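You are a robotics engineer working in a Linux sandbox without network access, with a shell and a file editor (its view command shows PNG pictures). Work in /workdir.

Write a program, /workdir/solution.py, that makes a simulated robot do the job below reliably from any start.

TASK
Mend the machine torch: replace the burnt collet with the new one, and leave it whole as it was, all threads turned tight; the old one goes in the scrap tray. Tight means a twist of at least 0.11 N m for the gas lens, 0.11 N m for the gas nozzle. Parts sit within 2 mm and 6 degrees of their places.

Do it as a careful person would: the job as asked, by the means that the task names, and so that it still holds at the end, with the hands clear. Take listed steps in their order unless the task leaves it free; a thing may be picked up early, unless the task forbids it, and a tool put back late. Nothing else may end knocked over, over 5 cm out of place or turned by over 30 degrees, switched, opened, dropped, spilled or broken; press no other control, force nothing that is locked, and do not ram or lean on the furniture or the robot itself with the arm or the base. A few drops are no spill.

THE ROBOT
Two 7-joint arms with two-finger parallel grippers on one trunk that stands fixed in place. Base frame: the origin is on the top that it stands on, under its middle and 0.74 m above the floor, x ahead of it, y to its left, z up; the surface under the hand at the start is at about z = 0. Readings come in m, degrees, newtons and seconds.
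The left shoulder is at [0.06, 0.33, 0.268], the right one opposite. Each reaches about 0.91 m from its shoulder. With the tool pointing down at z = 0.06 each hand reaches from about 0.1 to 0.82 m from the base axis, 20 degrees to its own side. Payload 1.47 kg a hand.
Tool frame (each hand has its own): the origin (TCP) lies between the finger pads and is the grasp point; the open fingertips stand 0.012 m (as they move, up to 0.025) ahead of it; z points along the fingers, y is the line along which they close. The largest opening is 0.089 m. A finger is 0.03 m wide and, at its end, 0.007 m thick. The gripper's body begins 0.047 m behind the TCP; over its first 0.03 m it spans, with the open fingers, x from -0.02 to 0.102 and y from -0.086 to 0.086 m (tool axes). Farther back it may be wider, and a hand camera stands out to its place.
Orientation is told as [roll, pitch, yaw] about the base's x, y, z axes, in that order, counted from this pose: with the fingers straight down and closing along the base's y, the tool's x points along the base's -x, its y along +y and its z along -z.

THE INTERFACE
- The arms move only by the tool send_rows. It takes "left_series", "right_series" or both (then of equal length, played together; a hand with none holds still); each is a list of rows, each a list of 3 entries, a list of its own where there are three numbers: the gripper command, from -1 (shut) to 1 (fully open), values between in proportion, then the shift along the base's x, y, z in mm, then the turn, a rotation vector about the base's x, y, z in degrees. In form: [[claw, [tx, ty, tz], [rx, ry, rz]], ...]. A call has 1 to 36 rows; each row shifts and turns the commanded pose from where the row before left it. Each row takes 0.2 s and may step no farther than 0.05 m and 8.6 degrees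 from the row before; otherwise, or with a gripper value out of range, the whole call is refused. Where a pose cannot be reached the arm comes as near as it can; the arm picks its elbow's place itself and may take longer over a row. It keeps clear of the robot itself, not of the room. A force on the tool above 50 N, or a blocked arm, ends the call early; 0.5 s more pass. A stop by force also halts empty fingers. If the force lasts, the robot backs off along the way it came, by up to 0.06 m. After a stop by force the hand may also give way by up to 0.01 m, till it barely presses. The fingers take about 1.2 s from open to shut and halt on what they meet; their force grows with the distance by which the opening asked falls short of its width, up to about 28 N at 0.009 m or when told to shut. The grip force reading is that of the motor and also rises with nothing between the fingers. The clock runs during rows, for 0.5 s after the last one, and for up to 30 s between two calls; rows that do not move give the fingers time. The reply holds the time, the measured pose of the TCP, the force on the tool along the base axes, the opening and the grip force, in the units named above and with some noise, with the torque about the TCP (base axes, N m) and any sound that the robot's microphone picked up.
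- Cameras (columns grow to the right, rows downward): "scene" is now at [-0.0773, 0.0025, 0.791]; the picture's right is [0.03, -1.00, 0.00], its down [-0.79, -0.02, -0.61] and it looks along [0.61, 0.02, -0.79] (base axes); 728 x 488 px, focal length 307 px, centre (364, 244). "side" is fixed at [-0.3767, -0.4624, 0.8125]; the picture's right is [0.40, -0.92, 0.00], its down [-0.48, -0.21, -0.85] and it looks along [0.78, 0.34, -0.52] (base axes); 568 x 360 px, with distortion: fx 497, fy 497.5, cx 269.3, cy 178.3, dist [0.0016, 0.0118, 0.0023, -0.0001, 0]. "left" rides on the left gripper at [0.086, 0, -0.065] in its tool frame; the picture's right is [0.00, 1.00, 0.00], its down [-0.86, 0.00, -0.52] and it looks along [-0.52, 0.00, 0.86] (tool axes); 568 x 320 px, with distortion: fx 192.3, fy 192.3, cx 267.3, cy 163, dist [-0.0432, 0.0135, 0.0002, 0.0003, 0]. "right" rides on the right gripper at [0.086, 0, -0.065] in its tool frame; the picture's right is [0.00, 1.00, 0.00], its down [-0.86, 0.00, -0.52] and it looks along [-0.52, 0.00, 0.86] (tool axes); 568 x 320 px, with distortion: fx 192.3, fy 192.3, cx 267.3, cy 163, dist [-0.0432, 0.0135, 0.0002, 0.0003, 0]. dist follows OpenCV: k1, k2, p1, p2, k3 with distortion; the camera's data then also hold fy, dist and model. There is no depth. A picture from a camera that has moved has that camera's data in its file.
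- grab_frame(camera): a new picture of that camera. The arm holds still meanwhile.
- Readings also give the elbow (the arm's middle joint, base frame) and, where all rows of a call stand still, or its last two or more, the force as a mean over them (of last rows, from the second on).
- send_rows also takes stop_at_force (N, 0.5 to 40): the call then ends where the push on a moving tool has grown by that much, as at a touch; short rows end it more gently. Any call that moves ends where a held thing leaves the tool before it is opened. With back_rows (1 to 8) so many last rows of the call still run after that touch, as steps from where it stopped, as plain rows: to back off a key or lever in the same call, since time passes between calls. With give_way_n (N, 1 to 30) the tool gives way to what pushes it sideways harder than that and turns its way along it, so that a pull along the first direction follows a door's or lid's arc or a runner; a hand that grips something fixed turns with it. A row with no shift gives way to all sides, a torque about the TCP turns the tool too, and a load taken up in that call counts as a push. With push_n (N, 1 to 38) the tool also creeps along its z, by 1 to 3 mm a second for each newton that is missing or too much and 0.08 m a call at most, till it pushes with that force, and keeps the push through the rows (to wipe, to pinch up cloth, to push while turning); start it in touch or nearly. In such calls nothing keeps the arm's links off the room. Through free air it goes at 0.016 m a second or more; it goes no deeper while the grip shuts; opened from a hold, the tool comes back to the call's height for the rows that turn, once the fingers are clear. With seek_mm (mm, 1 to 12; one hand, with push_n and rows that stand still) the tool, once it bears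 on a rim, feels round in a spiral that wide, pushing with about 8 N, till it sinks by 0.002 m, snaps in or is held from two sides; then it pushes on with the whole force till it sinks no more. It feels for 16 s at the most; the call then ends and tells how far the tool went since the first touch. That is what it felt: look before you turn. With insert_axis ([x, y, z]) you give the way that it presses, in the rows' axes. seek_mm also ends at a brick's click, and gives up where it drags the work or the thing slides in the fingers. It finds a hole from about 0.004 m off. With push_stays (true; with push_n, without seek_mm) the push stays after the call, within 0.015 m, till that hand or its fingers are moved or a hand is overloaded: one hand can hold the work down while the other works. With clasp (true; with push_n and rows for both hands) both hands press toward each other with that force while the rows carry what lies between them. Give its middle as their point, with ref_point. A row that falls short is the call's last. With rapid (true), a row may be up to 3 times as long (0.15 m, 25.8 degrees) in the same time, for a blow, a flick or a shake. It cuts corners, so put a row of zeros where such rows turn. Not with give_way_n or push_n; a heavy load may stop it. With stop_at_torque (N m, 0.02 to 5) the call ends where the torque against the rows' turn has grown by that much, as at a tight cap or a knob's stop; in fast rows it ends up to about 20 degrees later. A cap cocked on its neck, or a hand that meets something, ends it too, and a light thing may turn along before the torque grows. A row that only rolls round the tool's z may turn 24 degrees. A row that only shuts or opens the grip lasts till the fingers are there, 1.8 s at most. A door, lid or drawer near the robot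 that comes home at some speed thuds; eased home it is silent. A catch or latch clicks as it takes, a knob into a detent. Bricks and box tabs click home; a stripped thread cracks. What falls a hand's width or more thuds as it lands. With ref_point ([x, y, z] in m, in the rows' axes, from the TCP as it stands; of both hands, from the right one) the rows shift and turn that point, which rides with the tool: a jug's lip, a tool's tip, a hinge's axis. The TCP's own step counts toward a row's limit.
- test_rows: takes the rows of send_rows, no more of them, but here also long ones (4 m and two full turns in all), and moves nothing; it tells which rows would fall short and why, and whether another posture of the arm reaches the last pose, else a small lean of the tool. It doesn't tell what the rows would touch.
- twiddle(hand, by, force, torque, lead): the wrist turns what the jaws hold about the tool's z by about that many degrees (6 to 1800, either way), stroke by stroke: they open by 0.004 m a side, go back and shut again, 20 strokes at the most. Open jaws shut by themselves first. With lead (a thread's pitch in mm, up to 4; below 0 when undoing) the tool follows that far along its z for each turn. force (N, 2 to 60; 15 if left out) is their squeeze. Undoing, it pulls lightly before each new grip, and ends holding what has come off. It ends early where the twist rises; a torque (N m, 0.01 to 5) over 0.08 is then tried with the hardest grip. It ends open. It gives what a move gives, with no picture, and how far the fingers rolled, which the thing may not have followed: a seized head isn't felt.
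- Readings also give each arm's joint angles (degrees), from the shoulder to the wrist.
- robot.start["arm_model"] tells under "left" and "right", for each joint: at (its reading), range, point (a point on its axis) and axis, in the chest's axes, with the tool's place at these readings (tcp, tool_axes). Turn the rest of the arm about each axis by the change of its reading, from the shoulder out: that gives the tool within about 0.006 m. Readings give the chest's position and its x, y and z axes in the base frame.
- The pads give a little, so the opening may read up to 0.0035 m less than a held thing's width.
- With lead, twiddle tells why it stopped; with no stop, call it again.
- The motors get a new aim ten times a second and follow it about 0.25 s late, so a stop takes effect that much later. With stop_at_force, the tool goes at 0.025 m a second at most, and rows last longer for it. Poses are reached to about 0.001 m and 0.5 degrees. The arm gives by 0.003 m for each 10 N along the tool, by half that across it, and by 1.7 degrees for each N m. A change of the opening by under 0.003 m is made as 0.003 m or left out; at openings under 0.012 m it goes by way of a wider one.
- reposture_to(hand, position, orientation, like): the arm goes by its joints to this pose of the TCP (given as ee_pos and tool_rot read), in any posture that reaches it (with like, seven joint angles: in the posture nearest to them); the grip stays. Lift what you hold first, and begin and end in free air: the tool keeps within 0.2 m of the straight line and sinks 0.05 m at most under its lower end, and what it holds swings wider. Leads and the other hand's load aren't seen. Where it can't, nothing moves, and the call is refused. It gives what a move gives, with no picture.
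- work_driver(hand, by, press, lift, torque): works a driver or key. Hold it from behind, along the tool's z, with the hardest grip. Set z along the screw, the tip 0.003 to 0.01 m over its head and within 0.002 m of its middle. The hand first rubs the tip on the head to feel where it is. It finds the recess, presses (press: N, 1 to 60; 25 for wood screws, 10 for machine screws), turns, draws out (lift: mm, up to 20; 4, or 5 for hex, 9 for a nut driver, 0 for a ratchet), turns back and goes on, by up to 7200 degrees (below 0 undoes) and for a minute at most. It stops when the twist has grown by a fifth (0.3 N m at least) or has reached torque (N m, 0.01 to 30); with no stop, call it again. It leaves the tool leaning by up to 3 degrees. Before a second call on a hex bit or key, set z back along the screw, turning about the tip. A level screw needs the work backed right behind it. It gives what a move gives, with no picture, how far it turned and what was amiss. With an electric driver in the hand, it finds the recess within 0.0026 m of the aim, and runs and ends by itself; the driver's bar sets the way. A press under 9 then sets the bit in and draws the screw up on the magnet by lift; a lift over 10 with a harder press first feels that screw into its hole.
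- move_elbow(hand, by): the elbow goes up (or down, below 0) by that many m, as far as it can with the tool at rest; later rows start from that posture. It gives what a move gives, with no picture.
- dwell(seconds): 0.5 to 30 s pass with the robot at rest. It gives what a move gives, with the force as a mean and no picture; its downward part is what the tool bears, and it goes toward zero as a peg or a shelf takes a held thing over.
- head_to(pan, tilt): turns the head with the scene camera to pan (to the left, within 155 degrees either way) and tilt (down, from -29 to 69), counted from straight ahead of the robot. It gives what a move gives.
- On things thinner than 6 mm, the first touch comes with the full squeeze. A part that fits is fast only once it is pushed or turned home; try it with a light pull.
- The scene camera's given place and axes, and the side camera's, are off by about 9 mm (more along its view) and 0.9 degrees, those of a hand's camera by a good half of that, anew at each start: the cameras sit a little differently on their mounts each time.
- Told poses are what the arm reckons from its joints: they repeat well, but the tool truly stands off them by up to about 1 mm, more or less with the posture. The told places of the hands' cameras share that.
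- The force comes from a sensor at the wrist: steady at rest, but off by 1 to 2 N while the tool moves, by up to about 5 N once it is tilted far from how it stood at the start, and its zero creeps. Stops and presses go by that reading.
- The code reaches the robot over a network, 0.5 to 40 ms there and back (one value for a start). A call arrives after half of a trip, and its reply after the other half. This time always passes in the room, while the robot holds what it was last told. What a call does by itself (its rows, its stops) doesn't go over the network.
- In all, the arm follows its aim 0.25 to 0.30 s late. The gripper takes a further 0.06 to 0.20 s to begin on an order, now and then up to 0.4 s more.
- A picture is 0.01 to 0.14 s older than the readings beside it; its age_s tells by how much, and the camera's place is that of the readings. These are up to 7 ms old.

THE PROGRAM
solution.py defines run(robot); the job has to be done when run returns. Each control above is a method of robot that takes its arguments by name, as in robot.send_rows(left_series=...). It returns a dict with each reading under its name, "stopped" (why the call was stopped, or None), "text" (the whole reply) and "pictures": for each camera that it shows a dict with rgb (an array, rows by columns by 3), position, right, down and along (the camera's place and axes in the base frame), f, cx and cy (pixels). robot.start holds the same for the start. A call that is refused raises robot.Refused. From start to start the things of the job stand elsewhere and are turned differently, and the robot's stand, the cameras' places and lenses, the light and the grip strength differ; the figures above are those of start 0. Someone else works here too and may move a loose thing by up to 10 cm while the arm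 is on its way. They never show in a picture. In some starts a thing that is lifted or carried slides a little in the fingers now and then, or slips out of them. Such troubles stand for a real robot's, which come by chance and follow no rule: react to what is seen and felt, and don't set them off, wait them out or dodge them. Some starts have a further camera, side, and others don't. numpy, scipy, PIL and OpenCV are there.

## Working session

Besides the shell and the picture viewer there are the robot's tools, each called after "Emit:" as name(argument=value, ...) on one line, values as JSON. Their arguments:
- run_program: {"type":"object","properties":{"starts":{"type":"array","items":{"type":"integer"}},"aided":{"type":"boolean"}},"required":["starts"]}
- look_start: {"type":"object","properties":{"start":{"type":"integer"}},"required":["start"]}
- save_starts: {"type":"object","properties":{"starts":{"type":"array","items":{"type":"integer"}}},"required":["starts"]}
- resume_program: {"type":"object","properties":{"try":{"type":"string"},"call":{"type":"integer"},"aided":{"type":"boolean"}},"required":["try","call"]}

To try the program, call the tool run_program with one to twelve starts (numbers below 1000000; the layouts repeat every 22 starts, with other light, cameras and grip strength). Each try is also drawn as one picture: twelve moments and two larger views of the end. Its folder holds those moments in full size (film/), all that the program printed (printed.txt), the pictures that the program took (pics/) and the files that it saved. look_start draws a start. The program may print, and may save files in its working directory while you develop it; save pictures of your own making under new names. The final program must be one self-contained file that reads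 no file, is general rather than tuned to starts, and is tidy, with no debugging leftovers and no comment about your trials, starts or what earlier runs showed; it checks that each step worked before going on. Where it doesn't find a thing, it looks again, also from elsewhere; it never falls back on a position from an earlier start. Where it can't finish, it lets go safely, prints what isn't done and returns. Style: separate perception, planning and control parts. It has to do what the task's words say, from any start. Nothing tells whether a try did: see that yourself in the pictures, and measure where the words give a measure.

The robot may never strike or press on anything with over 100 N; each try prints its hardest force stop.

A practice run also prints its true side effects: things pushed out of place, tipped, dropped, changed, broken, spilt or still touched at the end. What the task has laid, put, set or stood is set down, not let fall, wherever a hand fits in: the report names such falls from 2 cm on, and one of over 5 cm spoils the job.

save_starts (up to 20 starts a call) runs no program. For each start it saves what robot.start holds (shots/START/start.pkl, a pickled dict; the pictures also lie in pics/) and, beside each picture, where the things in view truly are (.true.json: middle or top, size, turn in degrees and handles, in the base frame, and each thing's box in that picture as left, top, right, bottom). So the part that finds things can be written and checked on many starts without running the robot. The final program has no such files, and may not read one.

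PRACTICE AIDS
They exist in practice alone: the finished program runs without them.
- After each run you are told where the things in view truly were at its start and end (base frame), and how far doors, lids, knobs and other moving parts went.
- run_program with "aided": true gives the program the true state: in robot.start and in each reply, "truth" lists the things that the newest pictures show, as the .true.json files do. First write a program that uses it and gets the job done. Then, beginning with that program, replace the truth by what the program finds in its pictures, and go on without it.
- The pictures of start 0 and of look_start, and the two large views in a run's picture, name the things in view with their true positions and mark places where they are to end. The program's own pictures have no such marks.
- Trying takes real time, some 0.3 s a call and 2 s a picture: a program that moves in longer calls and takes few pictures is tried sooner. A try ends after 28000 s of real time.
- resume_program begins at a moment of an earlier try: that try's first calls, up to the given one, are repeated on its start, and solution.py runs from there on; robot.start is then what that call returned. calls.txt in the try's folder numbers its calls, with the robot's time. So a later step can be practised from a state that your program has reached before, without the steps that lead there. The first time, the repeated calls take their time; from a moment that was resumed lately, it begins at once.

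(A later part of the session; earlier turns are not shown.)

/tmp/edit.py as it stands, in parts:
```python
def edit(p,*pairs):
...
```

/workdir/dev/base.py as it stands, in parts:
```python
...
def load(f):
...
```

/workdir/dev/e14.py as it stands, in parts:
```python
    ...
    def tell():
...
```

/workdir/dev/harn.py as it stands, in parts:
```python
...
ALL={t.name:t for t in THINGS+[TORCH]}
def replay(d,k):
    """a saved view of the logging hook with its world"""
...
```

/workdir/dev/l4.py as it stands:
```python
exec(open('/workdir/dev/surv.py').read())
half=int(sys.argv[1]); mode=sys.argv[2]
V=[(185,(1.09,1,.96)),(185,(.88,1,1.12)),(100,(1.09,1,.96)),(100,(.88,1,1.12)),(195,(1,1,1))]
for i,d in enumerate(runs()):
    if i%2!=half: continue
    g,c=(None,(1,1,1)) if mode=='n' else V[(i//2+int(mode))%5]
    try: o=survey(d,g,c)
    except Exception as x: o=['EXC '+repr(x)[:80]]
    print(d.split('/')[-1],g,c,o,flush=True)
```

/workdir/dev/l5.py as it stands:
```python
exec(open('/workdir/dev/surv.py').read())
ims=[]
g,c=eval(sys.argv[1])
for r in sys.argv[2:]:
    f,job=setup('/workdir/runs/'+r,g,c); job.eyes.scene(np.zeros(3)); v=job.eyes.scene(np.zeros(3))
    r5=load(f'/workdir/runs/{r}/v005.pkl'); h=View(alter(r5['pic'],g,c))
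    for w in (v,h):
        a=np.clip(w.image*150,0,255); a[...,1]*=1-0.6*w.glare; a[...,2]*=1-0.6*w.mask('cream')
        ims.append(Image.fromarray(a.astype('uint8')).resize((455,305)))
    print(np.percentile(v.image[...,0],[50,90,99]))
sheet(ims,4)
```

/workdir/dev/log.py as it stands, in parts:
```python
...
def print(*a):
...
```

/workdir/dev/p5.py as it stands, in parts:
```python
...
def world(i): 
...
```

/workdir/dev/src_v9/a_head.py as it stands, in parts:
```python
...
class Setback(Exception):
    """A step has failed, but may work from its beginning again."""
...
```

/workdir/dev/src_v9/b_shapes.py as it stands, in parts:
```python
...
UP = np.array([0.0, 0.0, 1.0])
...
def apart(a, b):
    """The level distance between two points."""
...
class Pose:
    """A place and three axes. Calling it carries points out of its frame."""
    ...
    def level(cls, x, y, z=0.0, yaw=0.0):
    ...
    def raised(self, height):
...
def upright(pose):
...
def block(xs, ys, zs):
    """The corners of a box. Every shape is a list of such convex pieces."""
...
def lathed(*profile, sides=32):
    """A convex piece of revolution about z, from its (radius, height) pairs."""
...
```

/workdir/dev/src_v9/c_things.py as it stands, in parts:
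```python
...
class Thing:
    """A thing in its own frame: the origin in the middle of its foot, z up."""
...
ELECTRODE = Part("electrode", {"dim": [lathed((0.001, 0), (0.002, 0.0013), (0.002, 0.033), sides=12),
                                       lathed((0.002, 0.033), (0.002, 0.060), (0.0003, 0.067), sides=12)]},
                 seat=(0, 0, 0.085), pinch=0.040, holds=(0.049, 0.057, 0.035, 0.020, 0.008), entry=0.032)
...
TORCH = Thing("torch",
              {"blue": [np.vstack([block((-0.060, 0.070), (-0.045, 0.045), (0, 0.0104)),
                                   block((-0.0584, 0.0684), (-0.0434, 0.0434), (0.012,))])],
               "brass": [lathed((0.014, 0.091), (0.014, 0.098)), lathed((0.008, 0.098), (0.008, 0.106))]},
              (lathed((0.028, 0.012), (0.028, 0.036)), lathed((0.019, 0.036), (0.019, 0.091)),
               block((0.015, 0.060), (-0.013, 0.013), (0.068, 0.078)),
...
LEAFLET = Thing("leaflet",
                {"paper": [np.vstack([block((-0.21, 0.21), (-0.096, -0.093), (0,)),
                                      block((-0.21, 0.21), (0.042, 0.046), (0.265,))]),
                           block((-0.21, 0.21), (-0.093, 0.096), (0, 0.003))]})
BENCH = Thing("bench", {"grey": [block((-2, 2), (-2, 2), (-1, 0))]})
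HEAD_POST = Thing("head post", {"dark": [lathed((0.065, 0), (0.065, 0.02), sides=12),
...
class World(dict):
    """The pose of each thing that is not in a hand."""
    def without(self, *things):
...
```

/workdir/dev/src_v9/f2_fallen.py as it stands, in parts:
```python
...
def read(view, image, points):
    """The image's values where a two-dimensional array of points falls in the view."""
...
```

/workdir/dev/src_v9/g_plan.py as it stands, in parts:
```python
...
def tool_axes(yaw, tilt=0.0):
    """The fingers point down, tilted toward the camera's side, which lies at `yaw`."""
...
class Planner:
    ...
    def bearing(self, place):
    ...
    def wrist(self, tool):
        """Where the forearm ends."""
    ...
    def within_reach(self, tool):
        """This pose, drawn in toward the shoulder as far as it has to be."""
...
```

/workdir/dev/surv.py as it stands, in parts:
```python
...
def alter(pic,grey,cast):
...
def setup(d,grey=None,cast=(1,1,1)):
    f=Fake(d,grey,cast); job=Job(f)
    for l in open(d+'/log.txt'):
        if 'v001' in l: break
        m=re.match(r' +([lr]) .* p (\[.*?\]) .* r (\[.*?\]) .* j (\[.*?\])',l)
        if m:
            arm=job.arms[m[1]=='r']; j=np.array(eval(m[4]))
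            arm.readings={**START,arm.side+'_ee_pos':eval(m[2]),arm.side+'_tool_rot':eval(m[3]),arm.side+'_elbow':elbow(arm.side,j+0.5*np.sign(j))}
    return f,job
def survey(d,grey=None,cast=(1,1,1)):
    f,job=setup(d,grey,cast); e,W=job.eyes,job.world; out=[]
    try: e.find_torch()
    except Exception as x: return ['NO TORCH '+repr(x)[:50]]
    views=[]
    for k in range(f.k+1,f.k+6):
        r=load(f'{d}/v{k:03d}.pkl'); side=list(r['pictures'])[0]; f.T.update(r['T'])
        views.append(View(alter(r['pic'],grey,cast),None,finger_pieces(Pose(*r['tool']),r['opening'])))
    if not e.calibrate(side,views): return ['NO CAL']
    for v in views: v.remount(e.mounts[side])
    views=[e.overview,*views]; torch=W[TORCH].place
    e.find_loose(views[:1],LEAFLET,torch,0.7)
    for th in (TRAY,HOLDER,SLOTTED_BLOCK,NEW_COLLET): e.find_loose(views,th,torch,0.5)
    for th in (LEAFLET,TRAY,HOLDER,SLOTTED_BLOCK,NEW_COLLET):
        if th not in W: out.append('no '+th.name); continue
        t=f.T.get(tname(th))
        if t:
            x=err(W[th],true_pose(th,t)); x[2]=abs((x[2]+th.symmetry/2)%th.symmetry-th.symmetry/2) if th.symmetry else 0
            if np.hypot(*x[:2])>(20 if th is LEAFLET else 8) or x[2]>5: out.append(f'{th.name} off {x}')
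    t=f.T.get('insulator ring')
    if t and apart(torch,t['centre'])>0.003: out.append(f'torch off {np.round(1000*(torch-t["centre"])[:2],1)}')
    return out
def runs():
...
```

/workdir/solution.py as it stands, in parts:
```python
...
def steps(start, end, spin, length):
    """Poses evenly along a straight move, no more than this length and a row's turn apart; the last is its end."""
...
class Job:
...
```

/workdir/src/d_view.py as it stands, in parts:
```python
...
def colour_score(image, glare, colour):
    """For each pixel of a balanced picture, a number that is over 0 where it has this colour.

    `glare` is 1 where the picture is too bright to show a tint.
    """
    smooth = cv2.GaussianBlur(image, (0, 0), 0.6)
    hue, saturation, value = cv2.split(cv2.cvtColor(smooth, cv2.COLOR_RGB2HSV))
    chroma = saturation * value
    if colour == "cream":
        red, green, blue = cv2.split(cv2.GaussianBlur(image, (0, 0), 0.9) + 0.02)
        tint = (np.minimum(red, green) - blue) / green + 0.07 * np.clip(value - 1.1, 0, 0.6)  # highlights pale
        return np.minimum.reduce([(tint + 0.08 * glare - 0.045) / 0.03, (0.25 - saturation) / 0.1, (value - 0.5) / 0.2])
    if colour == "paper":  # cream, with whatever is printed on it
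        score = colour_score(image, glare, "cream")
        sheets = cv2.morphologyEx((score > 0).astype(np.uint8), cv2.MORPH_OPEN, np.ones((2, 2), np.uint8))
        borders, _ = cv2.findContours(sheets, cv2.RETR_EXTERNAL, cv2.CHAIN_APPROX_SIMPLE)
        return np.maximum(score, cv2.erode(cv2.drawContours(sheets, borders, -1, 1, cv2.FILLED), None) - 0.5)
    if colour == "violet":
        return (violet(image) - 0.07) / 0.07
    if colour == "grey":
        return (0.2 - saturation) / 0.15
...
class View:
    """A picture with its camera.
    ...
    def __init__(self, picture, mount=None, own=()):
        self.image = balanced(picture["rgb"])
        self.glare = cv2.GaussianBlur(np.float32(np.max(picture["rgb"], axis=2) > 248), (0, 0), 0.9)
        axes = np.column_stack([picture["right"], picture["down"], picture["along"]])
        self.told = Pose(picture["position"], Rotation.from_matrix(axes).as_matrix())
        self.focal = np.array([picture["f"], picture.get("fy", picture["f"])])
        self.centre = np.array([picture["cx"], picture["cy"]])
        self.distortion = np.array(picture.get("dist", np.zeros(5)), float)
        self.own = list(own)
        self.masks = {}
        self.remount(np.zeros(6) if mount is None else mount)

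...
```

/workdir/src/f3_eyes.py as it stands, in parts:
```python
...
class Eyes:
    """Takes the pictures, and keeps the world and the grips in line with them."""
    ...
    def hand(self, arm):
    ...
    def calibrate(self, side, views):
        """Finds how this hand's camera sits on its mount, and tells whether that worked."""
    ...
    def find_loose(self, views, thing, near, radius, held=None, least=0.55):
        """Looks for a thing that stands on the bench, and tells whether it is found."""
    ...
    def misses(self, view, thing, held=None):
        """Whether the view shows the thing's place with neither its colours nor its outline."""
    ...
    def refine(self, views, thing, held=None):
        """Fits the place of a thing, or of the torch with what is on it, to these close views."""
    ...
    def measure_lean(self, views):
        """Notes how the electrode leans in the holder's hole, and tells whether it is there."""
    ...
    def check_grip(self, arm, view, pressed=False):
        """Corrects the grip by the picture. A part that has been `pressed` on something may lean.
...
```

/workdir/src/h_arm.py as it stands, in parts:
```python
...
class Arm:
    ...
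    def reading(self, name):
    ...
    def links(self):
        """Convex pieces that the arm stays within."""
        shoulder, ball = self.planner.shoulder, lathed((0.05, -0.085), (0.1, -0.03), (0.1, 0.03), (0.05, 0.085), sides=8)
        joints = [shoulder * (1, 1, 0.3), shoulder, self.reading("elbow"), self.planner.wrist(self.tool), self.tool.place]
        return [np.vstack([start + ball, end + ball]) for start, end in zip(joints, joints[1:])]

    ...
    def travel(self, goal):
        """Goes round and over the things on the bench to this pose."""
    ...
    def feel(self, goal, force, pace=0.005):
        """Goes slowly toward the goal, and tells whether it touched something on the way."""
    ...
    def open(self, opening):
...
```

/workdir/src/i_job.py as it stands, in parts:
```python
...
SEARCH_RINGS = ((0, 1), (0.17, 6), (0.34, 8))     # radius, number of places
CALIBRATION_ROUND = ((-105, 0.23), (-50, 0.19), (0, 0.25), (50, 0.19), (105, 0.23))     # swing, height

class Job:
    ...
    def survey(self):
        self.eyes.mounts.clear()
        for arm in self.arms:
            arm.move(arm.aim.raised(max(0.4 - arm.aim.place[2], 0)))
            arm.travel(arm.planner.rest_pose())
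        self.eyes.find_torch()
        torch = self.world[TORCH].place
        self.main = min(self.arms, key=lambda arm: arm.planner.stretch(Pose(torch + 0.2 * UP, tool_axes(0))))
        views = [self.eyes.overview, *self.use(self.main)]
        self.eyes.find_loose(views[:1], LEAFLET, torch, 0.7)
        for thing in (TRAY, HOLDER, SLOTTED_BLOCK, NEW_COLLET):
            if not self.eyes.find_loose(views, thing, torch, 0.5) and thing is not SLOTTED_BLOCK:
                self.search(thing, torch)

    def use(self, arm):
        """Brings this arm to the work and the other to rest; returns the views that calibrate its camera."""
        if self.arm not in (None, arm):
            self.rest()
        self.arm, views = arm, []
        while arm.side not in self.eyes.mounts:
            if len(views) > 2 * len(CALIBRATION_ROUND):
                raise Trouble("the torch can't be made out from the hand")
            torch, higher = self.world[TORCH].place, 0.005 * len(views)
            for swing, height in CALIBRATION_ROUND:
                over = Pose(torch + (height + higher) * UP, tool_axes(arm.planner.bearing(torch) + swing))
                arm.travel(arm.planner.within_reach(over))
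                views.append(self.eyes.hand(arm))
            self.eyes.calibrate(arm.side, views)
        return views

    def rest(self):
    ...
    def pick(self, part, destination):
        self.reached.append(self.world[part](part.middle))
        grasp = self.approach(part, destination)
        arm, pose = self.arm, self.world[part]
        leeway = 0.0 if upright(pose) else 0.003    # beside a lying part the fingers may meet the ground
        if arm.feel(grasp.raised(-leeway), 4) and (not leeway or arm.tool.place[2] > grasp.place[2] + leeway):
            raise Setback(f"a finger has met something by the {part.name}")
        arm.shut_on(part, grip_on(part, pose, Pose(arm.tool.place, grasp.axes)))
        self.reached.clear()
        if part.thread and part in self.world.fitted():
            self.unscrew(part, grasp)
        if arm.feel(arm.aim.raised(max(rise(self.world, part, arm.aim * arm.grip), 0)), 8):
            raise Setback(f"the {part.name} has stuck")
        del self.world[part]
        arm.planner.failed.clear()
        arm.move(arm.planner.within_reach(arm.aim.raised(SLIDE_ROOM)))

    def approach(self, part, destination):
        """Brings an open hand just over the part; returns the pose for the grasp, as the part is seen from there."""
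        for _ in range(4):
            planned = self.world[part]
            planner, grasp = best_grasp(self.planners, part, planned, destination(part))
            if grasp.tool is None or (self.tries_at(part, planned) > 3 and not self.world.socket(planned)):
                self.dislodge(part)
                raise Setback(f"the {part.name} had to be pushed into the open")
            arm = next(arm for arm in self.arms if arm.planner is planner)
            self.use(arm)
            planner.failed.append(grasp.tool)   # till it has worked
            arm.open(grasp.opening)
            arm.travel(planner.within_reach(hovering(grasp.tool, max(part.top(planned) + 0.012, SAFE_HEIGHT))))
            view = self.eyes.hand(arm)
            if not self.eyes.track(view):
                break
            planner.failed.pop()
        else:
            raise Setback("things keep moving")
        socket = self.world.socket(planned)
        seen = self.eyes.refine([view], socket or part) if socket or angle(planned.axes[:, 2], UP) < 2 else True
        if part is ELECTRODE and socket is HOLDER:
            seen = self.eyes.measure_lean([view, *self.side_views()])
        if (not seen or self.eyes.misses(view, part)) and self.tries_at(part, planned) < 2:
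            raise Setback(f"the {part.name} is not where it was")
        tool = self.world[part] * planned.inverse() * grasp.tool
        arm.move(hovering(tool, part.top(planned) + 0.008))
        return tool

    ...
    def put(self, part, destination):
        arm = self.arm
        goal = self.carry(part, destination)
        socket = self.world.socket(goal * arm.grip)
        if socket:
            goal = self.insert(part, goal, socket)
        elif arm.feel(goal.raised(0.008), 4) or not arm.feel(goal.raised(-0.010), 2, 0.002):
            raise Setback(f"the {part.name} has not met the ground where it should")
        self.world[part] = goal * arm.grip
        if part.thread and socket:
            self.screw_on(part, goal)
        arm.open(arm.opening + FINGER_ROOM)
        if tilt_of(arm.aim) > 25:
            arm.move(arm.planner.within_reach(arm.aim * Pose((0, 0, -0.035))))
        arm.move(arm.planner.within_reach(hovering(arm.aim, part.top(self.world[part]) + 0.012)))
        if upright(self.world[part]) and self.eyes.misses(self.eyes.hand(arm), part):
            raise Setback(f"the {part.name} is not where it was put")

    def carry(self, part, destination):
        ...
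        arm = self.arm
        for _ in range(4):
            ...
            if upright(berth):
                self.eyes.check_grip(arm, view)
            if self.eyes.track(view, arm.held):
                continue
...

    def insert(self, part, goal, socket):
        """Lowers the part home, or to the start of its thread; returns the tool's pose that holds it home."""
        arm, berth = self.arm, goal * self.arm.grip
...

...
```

View /tmp/m.png

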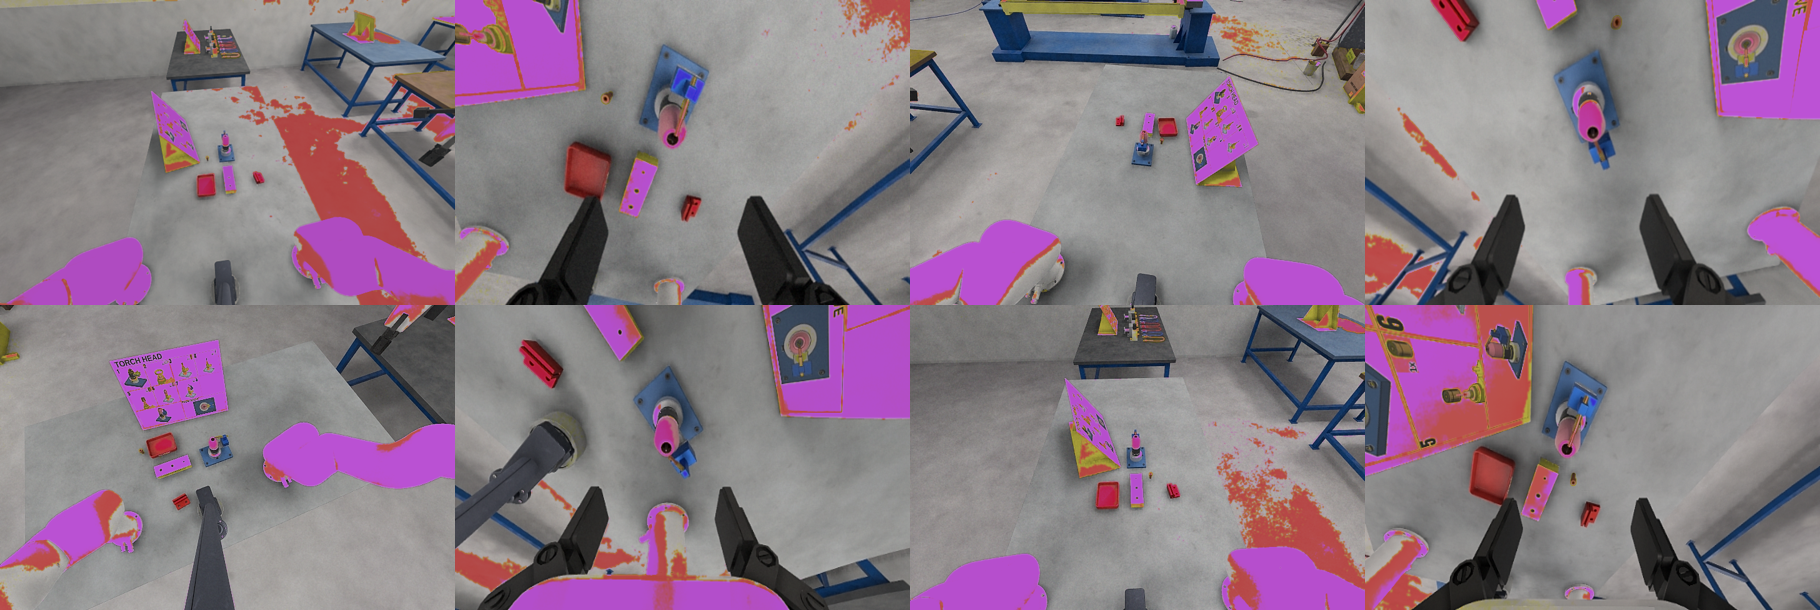

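```bash
cd /workdir && pkill -f l4.py; cat /tmp/l4_x?.txt | wc -l; grep -hv "\[\]" /tmp/l4_x?.txt | grep -v "185 (1.09" | cut -c1-160; python3 - <<'E'
exec(open('/workdir/dev/edit.py').read())
edit('/workdir/src/d_view.py',
('''    `glare` is 1 where the picture is too bright to show a tint.
''','''    `glare` is 1 where its red, green or blue is brighter than the camera can tell.
'''),
('''        tint = (np.minimum(red, green) - blue) / green + 0.07 * np.clip(value - 1.1, 0, 0.6)  # highlights pale
        return np.minimum.reduce([(tint + 0.08 * glare - 0.045) / 0.03, (0.25 - saturation) / 0.1, (value - 0.5) / 0.2])
''','''        tint = (np.minimum(red + glare[..., 0], green) - blue) / green + 0.07 * np.clip(value - 1.1, 0, 0.6)
        creamy = np.maximum((tint - 0.045) / 0.03, 4 * glare[..., 1] - 2)   # highlights pale, or are burnt white
        return np.minimum.reduce([creamy, (0.25 - saturation) / 0.1, (value - 0.5) / 0.2])
'''),
('''np.float32(np.max(picture["rgb"], axis=2) > 248)''','''np.float32(np.greater(picture["rgb"], 248))'''))
E
sed -i 's/0.6\*w.glare;/0.6*w.glare[...,1];/' dev/l5.py; OMP_NUM_THREADS=1 python3 dev/l5.py "185,(1.09,1,.96)" 027_start510 028_start609 035_start811 036_start822; for h in 0 1; do OMP_NUM_THREADS=1 python3 dev/l4.py $h 0 > /tmp/l4_x$h.txt 2>&1 & done; sleep 5
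```

```text
86
029_start616 100 (0.88, 1, 1.12) ['leaflet off [-1.  14.5  5.4]']
[0.9541 1.1697 1.1697]
[0.9951 1.2379 1.2379]
[1.     1.2439 1.2439]
[0.9667 1.2143 1.2143]
```

View /tmp/m.png

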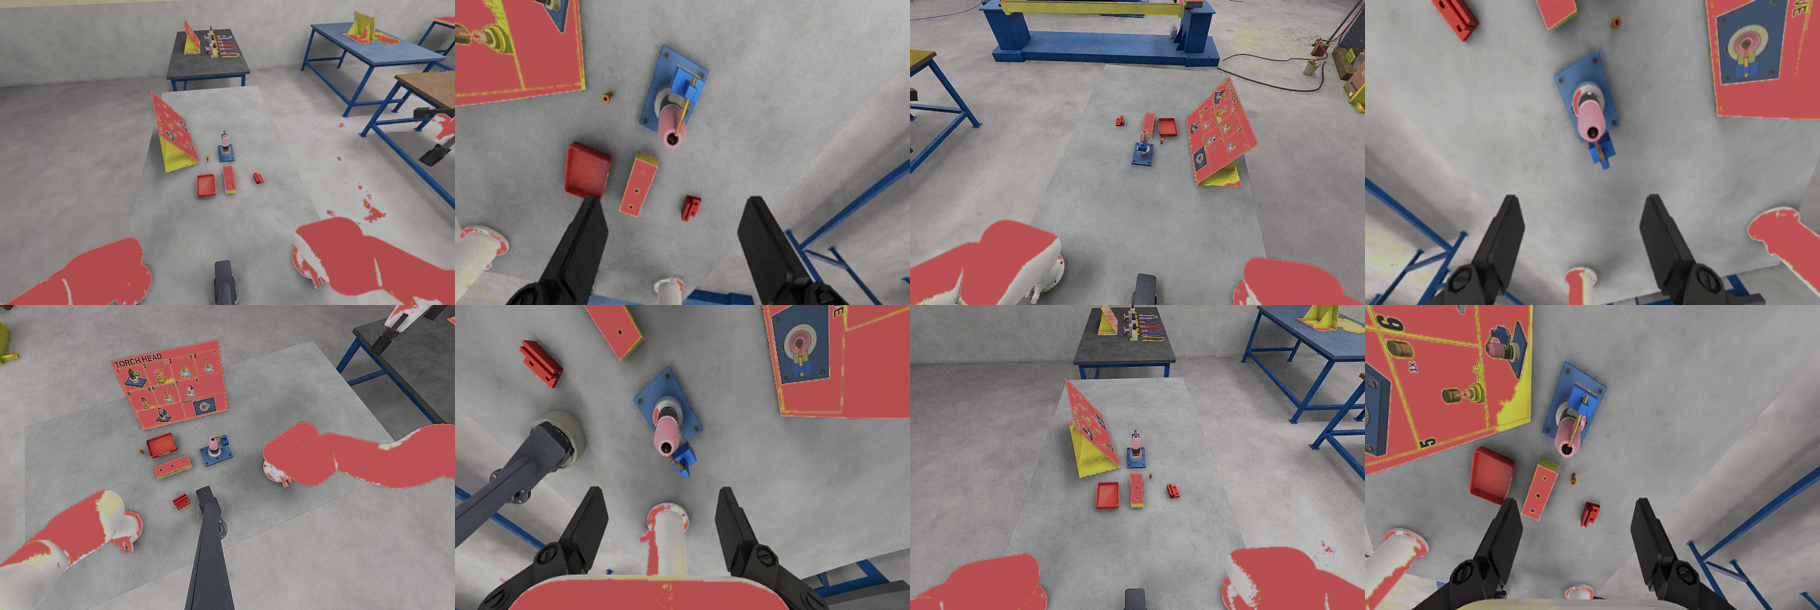

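```bash
cd /workdir && sed -n 155,178p src/c_things.py && python3 - <<'E'
exec(open('/workdir/dev/edit.py').read())
edit('/workdir/src/i_job.py',
('''        self.eyes.find_loose(views[:1], LEAFLET, torch, 0.7)
''','''        if not self.eyes.find_loose(views[:1], LEAFLET, torch, 0.7):
            self.eyes.find_loose(self.look_round(0.15), LEAFLET, torch, 0.7)
'''),
('''            torch, higher = self.world[TORCH].place, 0.005 * len(views)
            for swing, height in CALIBRATION_ROUND:
                over = Pose(torch + (height + higher) * UP, tool_axes(arm.planner.bearing(torch) + swing))
                arm.travel(arm.planner.within_reach(over))
                views.append(self.eyes.hand(arm))
            self.eyes.calibrate(arm.side, views)
        return views
''','''            views += self.look_round(0.005 * len(views))
            self.eyes.calibrate(arm.side, views)
        return views

    def look_round(self, higher):
        """Views from over the torch in all directions."""
        arm, torch, views = self.arm, self.world[TORCH].place, []
        for swing, height in ROUND_OF_VIEWS:
            over = Pose(torch + (height + higher) * UP, tool_axes(arm.planner.bearing(torch) + swing))
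            arm.travel(arm.planner.within_reach(over))
            views.append(self.eyes.hand(arm))
        return views
'''),
('''len(CALIBRATION_ROUND)''','''len(ROUND_OF_VIEWS)'''),
('''CALIBRATION_ROUND = (''','''ROUND_OF_VIEWS = ('''),
('''        if socket:
            goal = self.insert(part, goal, socket)
        elif arm.feel(goal.raised(0.008), 4) or not arm.feel(goal.raised(-0.010), 2, 0.002):
            raise Setback(f"the {part.name} has not met the ground where it should")
        self.world[part] = goal * arm.grip
''','''        if socket:
            goal = self.insert(part, goal, socket)
        else:
            self.lower(part, goal, 0.025 if destination == self.refuge else 0.008)
        self.world[part] = goal * arm.grip
'''),
('''    def insert(self, part, goal, socket):
''','''    def lower(self, part, goal, early):
        """Lowers the part till it bears, which may be so much `early`. A spot where it doesn't is shunned."""
        if self.arm.feel(goal.raised(early), 4) or not self.arm.feel(goal.raised(-0.010), 2, 0.002):
            for planner in self.planners:
                planner.fixtures.append((SNAG, Pose.level(*(goal * self.arm.grip)(part.middle)[:2])))
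            raise Setback(f"the {part.name} has not met the ground where it should")

    def insert(self, part, goal, socket):
'''))
edit('/workdir/src/c_things.py',
('''BENCH = Thing(''','''SNAG = Thing("spot to keep away from", {"grey": [block((-0.01, 0.01), (-0.01, 0.01), (-0.002, 0))]})
BENCH = Thing('''))
edit('/workdir/src/h_arm.py',
('''        shoulder, ball = self.planner.shoulder, lathed((0.05, -0.085), (0.1, -0.03), (0.1, 0.03), (0.05, 0.085), sides=8)
        joints = [shoulder * (1, 1, 0.3), shoulder, self.reading("elbow"), self.planner.wrist(self.tool), self.tool.place]
''','''        ball = lathed((0.05, -0.085), (0.1, -0.03), (0.1, 0.03), (0.05, 0.085), sides=8)
        shoulder, tool = self.planner.shoulder, self.tool
        joints = [shoulder * (1, 1, 0.3), shoulder, self.reading("elbow"), self.planner.wrist(tool), tool.place]
'''))
E
awk 'length>120{print FILENAME": "FNR}' src/*.py; sleep 540; cat /tmp/l4_x?.txt | wc -l; grep -hv "\[\]" /tmp/l4_x?.txt | cut -c1-160
```

```text
TRAY = Thing("scrap tray",
             {"red": [block((-0.060, 0.060), (-0.045, 0.045), (0, 0.004)),
                      *(block((0.056 * side, 0.060 * side), (-0.045, 0.045), (0, 0.025)) for side in (-1, 1)),
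                      *(block((-0.060, 0.060), (0.041 * side, 0.045 * side), (0, 0.025)) for side in (-1, 1))]},
             symmetry=180)
SLOTTED_BLOCK = Thing("slotted block", {"red": [block((-0.028, 0.028), (0.003, 0.0205), (0, 0.028)),
                                                block((-0.028, 0.028), (-0.0205, 0.003), (0, 0.006))]})
LEAFLET = Thing("leaflet",
                {"paper": [np.vstack([block((-0.21, 0.21), (-0.096, -0.093), (0,)),
                                      block((-0.21, 0.21), (0.042, 0.046), (0.265,))]),
                           block((-0.21, 0.21), (-0.093, 0.096), (0, 0.003))]})
BENCH = Thing("bench", {"grey": [block((-2, 2), (-2, 2), (-1, 0))]})
HEAD_POST = Thing("head post", {"dark": [lathed((0.065, 0), (0.065, 0.02), sides=12),
                                         np.vstack([lathed((0.038, 0), (0.038, 0.8), sides=12),
                                                    block((-0.2,), (-0.16, 0.16), (0, 0.8))])]})
ARM_FOOT = Thing("arm's foot", {"white": [lathed((0.078, 0), (0.078, 0.2), sides=12)]})
RESTING_ARM = Thing("resting arm", {"white": [lathed((0.085, 0), (0.135, 0.2), (0.135, 0.6), sides=12)]})
HOLE_DEPTH = 0.024
GROUNDS = {None: 0.0, TRAY: 0.004, TORCH: 0.012, HOLDER: 0.030}     # the height at which each bears a loose part


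def torch_with(parts):
    """The torch with these parts (part: pose in its frame) on it, as one thing."""
    painted, plain = {colour: list(pieces) for colour, pieces in TORCH.painted.items()}, list(TORCH.plain)
81
029_start616 100 (0.88, 1, 1.12) ['leaflet off [-1.  14.5  5.4]']
```

```bash
cd /workdir && cat > dev/l6.py <<'E'
exec(open('/workdir/dev/surv.py').read())
half=int(sys.argv[1])
VAR=[(185,(1.09,1,.96)),(185,(.88,1,1.12)),(100,(1.09,1,.96)),(100,(.88,1,1.12)),(195,(1,1,1))]
class A: pass
def views_of(d,k,g,c):
    v=replay(d,k); w=View(alter(v.r['pic'],g,c),v.r['mounts'].get(v.side),v.own); return v,w
def call(d,k,name,thing,g,c):
    v,w=views_of(d,k,g,c); res=[]
    for n,x in enumerate((v,w)):
        W=World(v.world); e=Eyes(None,W,[]); held={v.load:v.tool*v.grip} if v.load else {}
        if name=='refine':
            ok=e.refine([x],thing,held); p=W[thing](thing.middle)
        elif name=='check_grip':
            a=A(); a.tool,a.grip,a.load=v.tool,v.grip,v.load; e.check_grip(a,x); ok=True; p=(a.tool*a.grip).place
        elif name=='measure_lean':
            ok=e.measure_lean([views_of(d,j,g,c)[n] for j in thing]); p=W[ELECTRODE]((0,0,0.05))
        elif name=='misses':
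            ok=tuple(t.name for t,q in W.without(TORCH,LEAFLET).items() if upright(q) and (q.place[2]<0.002 or apart(q.place,v.tool.place)<0.03) and e.misses(x,t,held)); p=np.zeros(3)
        res.append((ok,p))
    return res
R=[d for d in runs() if d>'/workdir/runs/035' and 'Trying' not in open(d+'/log.txt').read()]
for i,d in enumerate(R):
    if i%2!=half: continue
    g,c=VAR[(i//2)%5]; ks=[]; worst={}
    for l in open(d+'/log.txt'):
        m=re.match(r'   v(\d+) (\w+) (\w+)',l)
        if m:
            ks.append(int(m[1])); tag=m[3]
            if ks[-1]<8 or tag not in ('approach','carry','put'): continue
            name,thing='misses',None
        else:
            m=re.match(r'   \* (refine|check_grip|measure_lean) \w+ (.*?) at',l)
            if not m: continue
            name,thing=m[1],ALL[m[2]]
            if name=='measure_lean':
                thing=[k for k in ks[-3:] if load(f'{d}/v{k:03d}.pkl')['tag'] in ('approach','side_views')]
        (a,p),(b,q)=call(d,ks[-1],name,thing,g,c); dist=1000*np.linalg.norm(p-q)
        if a!=b or dist>0.8: print(' ',d.split('/')[-1],g,c,ks[-1],name,getattr(thing,'name',''),a,b,np.round(1000*(q-p),1),flush=True)
    print('done',d,flush=True)
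E
sleep 200; cat /tmp/l4_x?.txt | wc -l; grep -hv "\[\]" /tmp/l4_x?.txt | cut -c1-160; pgrep -f l4.py
```

```text
108
029_start616 100 (0.88, 1, 1.12) ['leaflet off [-1.  14.5  5.4]']
```

```bash
cd /workdir && for h in 0 1; do OMP_NUM_THREADS=1 python3 dev/l6.py $h > /tmp/l6_$h.txt 2>&1 & done; for i in $(seq 57); do sleep 10; pgrep -f l6.py >/dev/null || break; done; grep -hc done /tmp/l6_?.txt; grep -hv ^done /tmp/l6_?.txt | cut -c1-170 | head -50
```

```text
22
22
  035_start811 185 (1.09, 1, 0.96) 31 misses  () ('new collet',) [0. 0. 0.]
  035_start811 185 (1.09, 1, 0.96) 33 misses  () ('new collet',) [0. 0. 0.]
  036_start819 195 (1, 1, 1) 33 misses  () ('new collet',) [0. 0. 0.]
  036_start821 185 (1.09, 1, 0.96) 22 refine scrap tray True True [0.9 0.1 0. ]
  037_start571565 195 (1, 1, 1) 33 misses  () ('new collet',) [0. 0. 0.]
  038_start154062 185 (1.09, 1, 0.96) 21 refine torch True True [-0.9 -0.9 -0. ]
  038_start154062 185 (1.09, 1, 0.96) 22 check_grip burnt collet True True [ 0.1 -2.7 -1.4]
  035_start801 185 (1.09, 1, 0.96) 20 misses  () ('new collet',) [0. 0. 0.]
  035_start801 185 (1.09, 1, 0.96) 24 refine new collet True True [0.3 2.  0. ]
  035_start810 195 (1, 1, 1) 21 refine torch True True [-1.  -1.1  0. ]
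  038_start191776 185 (1.09, 1, 0.96) 24 refine new collet True True [1.8 0.1 0. ]
  039_start666160 185 (1.09, 1, 0.96) 24 refine new collet True True [-0.4  1.6  0. ]
```

```bash
cd /workdir && cat > dev/noleaf.py <<'E'

_fl=Eyes.find_loose
def find_loose(self,views,thing,*a,**k):
    if thing is LEAFLET and len(views)==1: return False
    return _fl(self,views,thing,*a,**k)
Eyes.find_loose=find_loose
_mend=Job.mend
def mend(self):
    del self.steps[2:]
    _mend(self)
Job.mend=mend
E
cat dev/build.sh; dev/build.sh dev/log.py dev/noleaf.py; tail -5 solution.py
```

```text
#!/bin/bash
cd /workdir; cat src/*.py "$@" > solution.py; python3 -c "import ast;ast.parse(open('solution.py').read())"
_mend=Job.mend
def mend(self):
    del self.steps[2:]
    _mend(self)
Job.mend=mend
```

Emit:
run_program(starts=[515763,844331,282934,46226], aided=true)

```text
start 515763: the program ran to its end; ended at 181 s after 105 calls; force stops 0; side effects: none; picture: runs/040_start515763/film.png
truly, at the start (base frame, m): insulator ring middle [0.513, 0.265, 0.088], turned 45.0 degrees; new collet middle [0.441, 0.057, 0.016], turned 124.0 degrees; wire guide middle [0.537, 0.289, 0.12], turned 45.0 degrees; gas nozzle middle [0.513, 0.265, 0.118], turned 45.0 degrees; scrap top [0.298, 0.193, 0.004], turned 33.0 degrees; leaflet middle [0.463, 0.548, 0.133], turned 35.0 degrees; scrap tray middle [0.298, 0.193, 0.013], turned 33.0 degrees; spares holder middle [0.375, 0.134, 0.015], turned 45.0 degrees; slotted block middle [0.477, 0.017, 0.014], turned 54.0 degrees
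truly, at the end (base frame, m): insulator ring middle [0.513, 0.265, 0.088], turned 45.0 degrees; new collet middle [0.441, 0.057, 0.016], turned 124.0 degrees; wire guide middle [0.613, 0.158, 0.035], turned -30.0 degrees; gas lens middle [0.513, 0.265, 0.112], turned 45.0 degrees; gas nozzle middle [0.655, 0.406, 0.027], turned 83.0 degrees; scrap top [0.298, 0.193, 0.004], turned 33.0 degrees; leaflet middle [0.463, 0.548, 0.133], turned 35.0 degrees

start 844331: the program ran to its end; ended at 185 s after 105 calls; force stops 0; side effects: none; picture: runs/040_start844331/film.png
truly, at the start (base frame, m): insulator ring middle [0.6, 0.075, 0.088], turned 180.0 degrees; new collet middle [0.678, -0.006, 0.016], turned 92.0 degrees; wire guide middle [0.566, 0.075, 0.12], turned 180.0 degrees; gas nozzle middle [0.6, 0.075, 0.118], turned 180.0 degrees; scrap top [0.788, -0.028, 0.004], turned -170.0 degrees; leaflet middle [0.678, -0.243, 0.133], turned -174.0 degrees
truly, at the end (base frame, m): insulator ring middle [0.6, 0.075, 0.088], turned 180.0 degrees; new collet middle [0.678, -0.006, 0.016], turned 92.0 degrees; wire guide middle [0.615, 0.235, 0.035], turned 180.0 degrees; gas lens middle [0.6, 0.075, 0.112], turned 180.0 degrees; gas nozzle middle [0.401, 0.073, 0.027], turned -160.0 degrees; scrap top [0.788, -0.028, 0.004], turned -170.0 degrees

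start 282934: the program ran to its end; ended at 192 s after 105 calls; force stops 0; side effects: none; picture: runs/040_start282934/film.png
truly, at the start (base frame, m): insulator ring middle [0.225, -0.1, 0.088], turned -90.0 degrees; new collet middle [0.327, -0.181, 0.016], turned 80.0 degrees; pointed tungsten electrode middle [0.225, -0.1, 0.118], turned -90.0 degrees; wire guide middle [0.225, -0.134, 0.12], turned -90.0 degrees; gas nozzle middle [0.225, -0.1, 0.118], turned -90.0 degrees; scrap top [0.35, 0.11, 0.004], turned -90.0 degrees; leaflet middle [0.553, -0.033, 0.133], turned -81.0 degrees; scrap tray middle [0.35, 0.11, 0.013], turned -90.0 degrees; spares holder middle [0.23, 0.09, 0.015], turned -90.0 degrees
truly, at the end (base frame, m): insulator ring middle [0.225, -0.1, 0.088], turned -90.0 degrees; new collet middle [0.327, -0.181, 0.016], turned 80.0 degrees; wire guide middle [0.358, -0.321, 0.035], turned 180.0 degrees; gas lens middle [0.225, -0.1, 0.112], turned -90.0 degrees; gas nozzle middle [0.367, -0.059, 0.027], turned -82.0 degrees; scrap top [0.35, 0.11, 0.004], turned -90.0 degrees

start 46226: the program ran to its end; ended at 181 s after 105 calls; force stops 0; side effects: none; picture: runs/040_start46226/film.png
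truly, at the start (base frame, m): insulator ring middle [0.65, -0.075, 0.088], turned 0.0 degrees; new collet middle [0.614, 0.036, 0.016], turned -58.0 degrees; wire guide middle [0.684, -0.075, 0.12], turned 0.0 degrees; gas nozzle middle [0.65, -0.075, 0.118], turned 0.0 degrees; scrap top [0.44, 0.05, 0.004], turned 0.0 degrees; slotted block middle [0.45, -0.225, 0.014], turned 9.0 degrees; spares holder middle [0.46, -0.07, 0.015], turned 0.0 degrees; scrap tray middle [0.44, 0.05, 0.013], turned 0.0 degrees
truly, at the end (base frame, m): insulator ring middle [0.65, -0.075, 0.088], turned 0.0 degrees; new collet middle [0.614, 0.036, 0.016], turned -58.0 degrees; wire guide middle [0.637, -0.235, 0.035], turned 0.0 degrees; gas lens middle [0.65, -0.075, 0.112], turned 0.0 degrees; gas nozzle middle [0.249, -0.075, 0.027], turned 53.0 degrees; scrap top [0.44, 0.05, 0.004], turned 0.0 degrees
```

```bash
cd /workdir && grep -H "leaflet" runs/040_*/log.txt | cut -c1-170; dev/build.sh dev/log.py
```

```text
runs/040_start282934/log.txt:   * find_loose True leaflet at [ 0.5628 -0.0334  0.    ] yaw -81.3 lean 0.0 ERR [ 9.8 -0.4 -0.5] tyaw -81.0 ttilt 0 cpu 2.1
runs/040_start46226/log.txt:   * find_loose True leaflet at [0.7848 0.2322 0.    ] yaw 14.5 lean 0.0 cpu 1.1
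runs/040_start515763/log.txt:   * find_loose True leaflet at [0.4616 0.5525 0.    ] yaw 34.4 lean 0.0 ERR [-1.4  4.5 -0.5] tyaw 35.0 ttilt 0 cpu 1.5
runs/040_start844331/log.txt:   * find_loose True leaflet at [ 0.6789 -0.2477 -0.    ] yaw -174.3 lean 0.0 ERR [ 0.9 -4.7 -0.5] tyaw -174.0 ttilt 0 cpu 1.7
```

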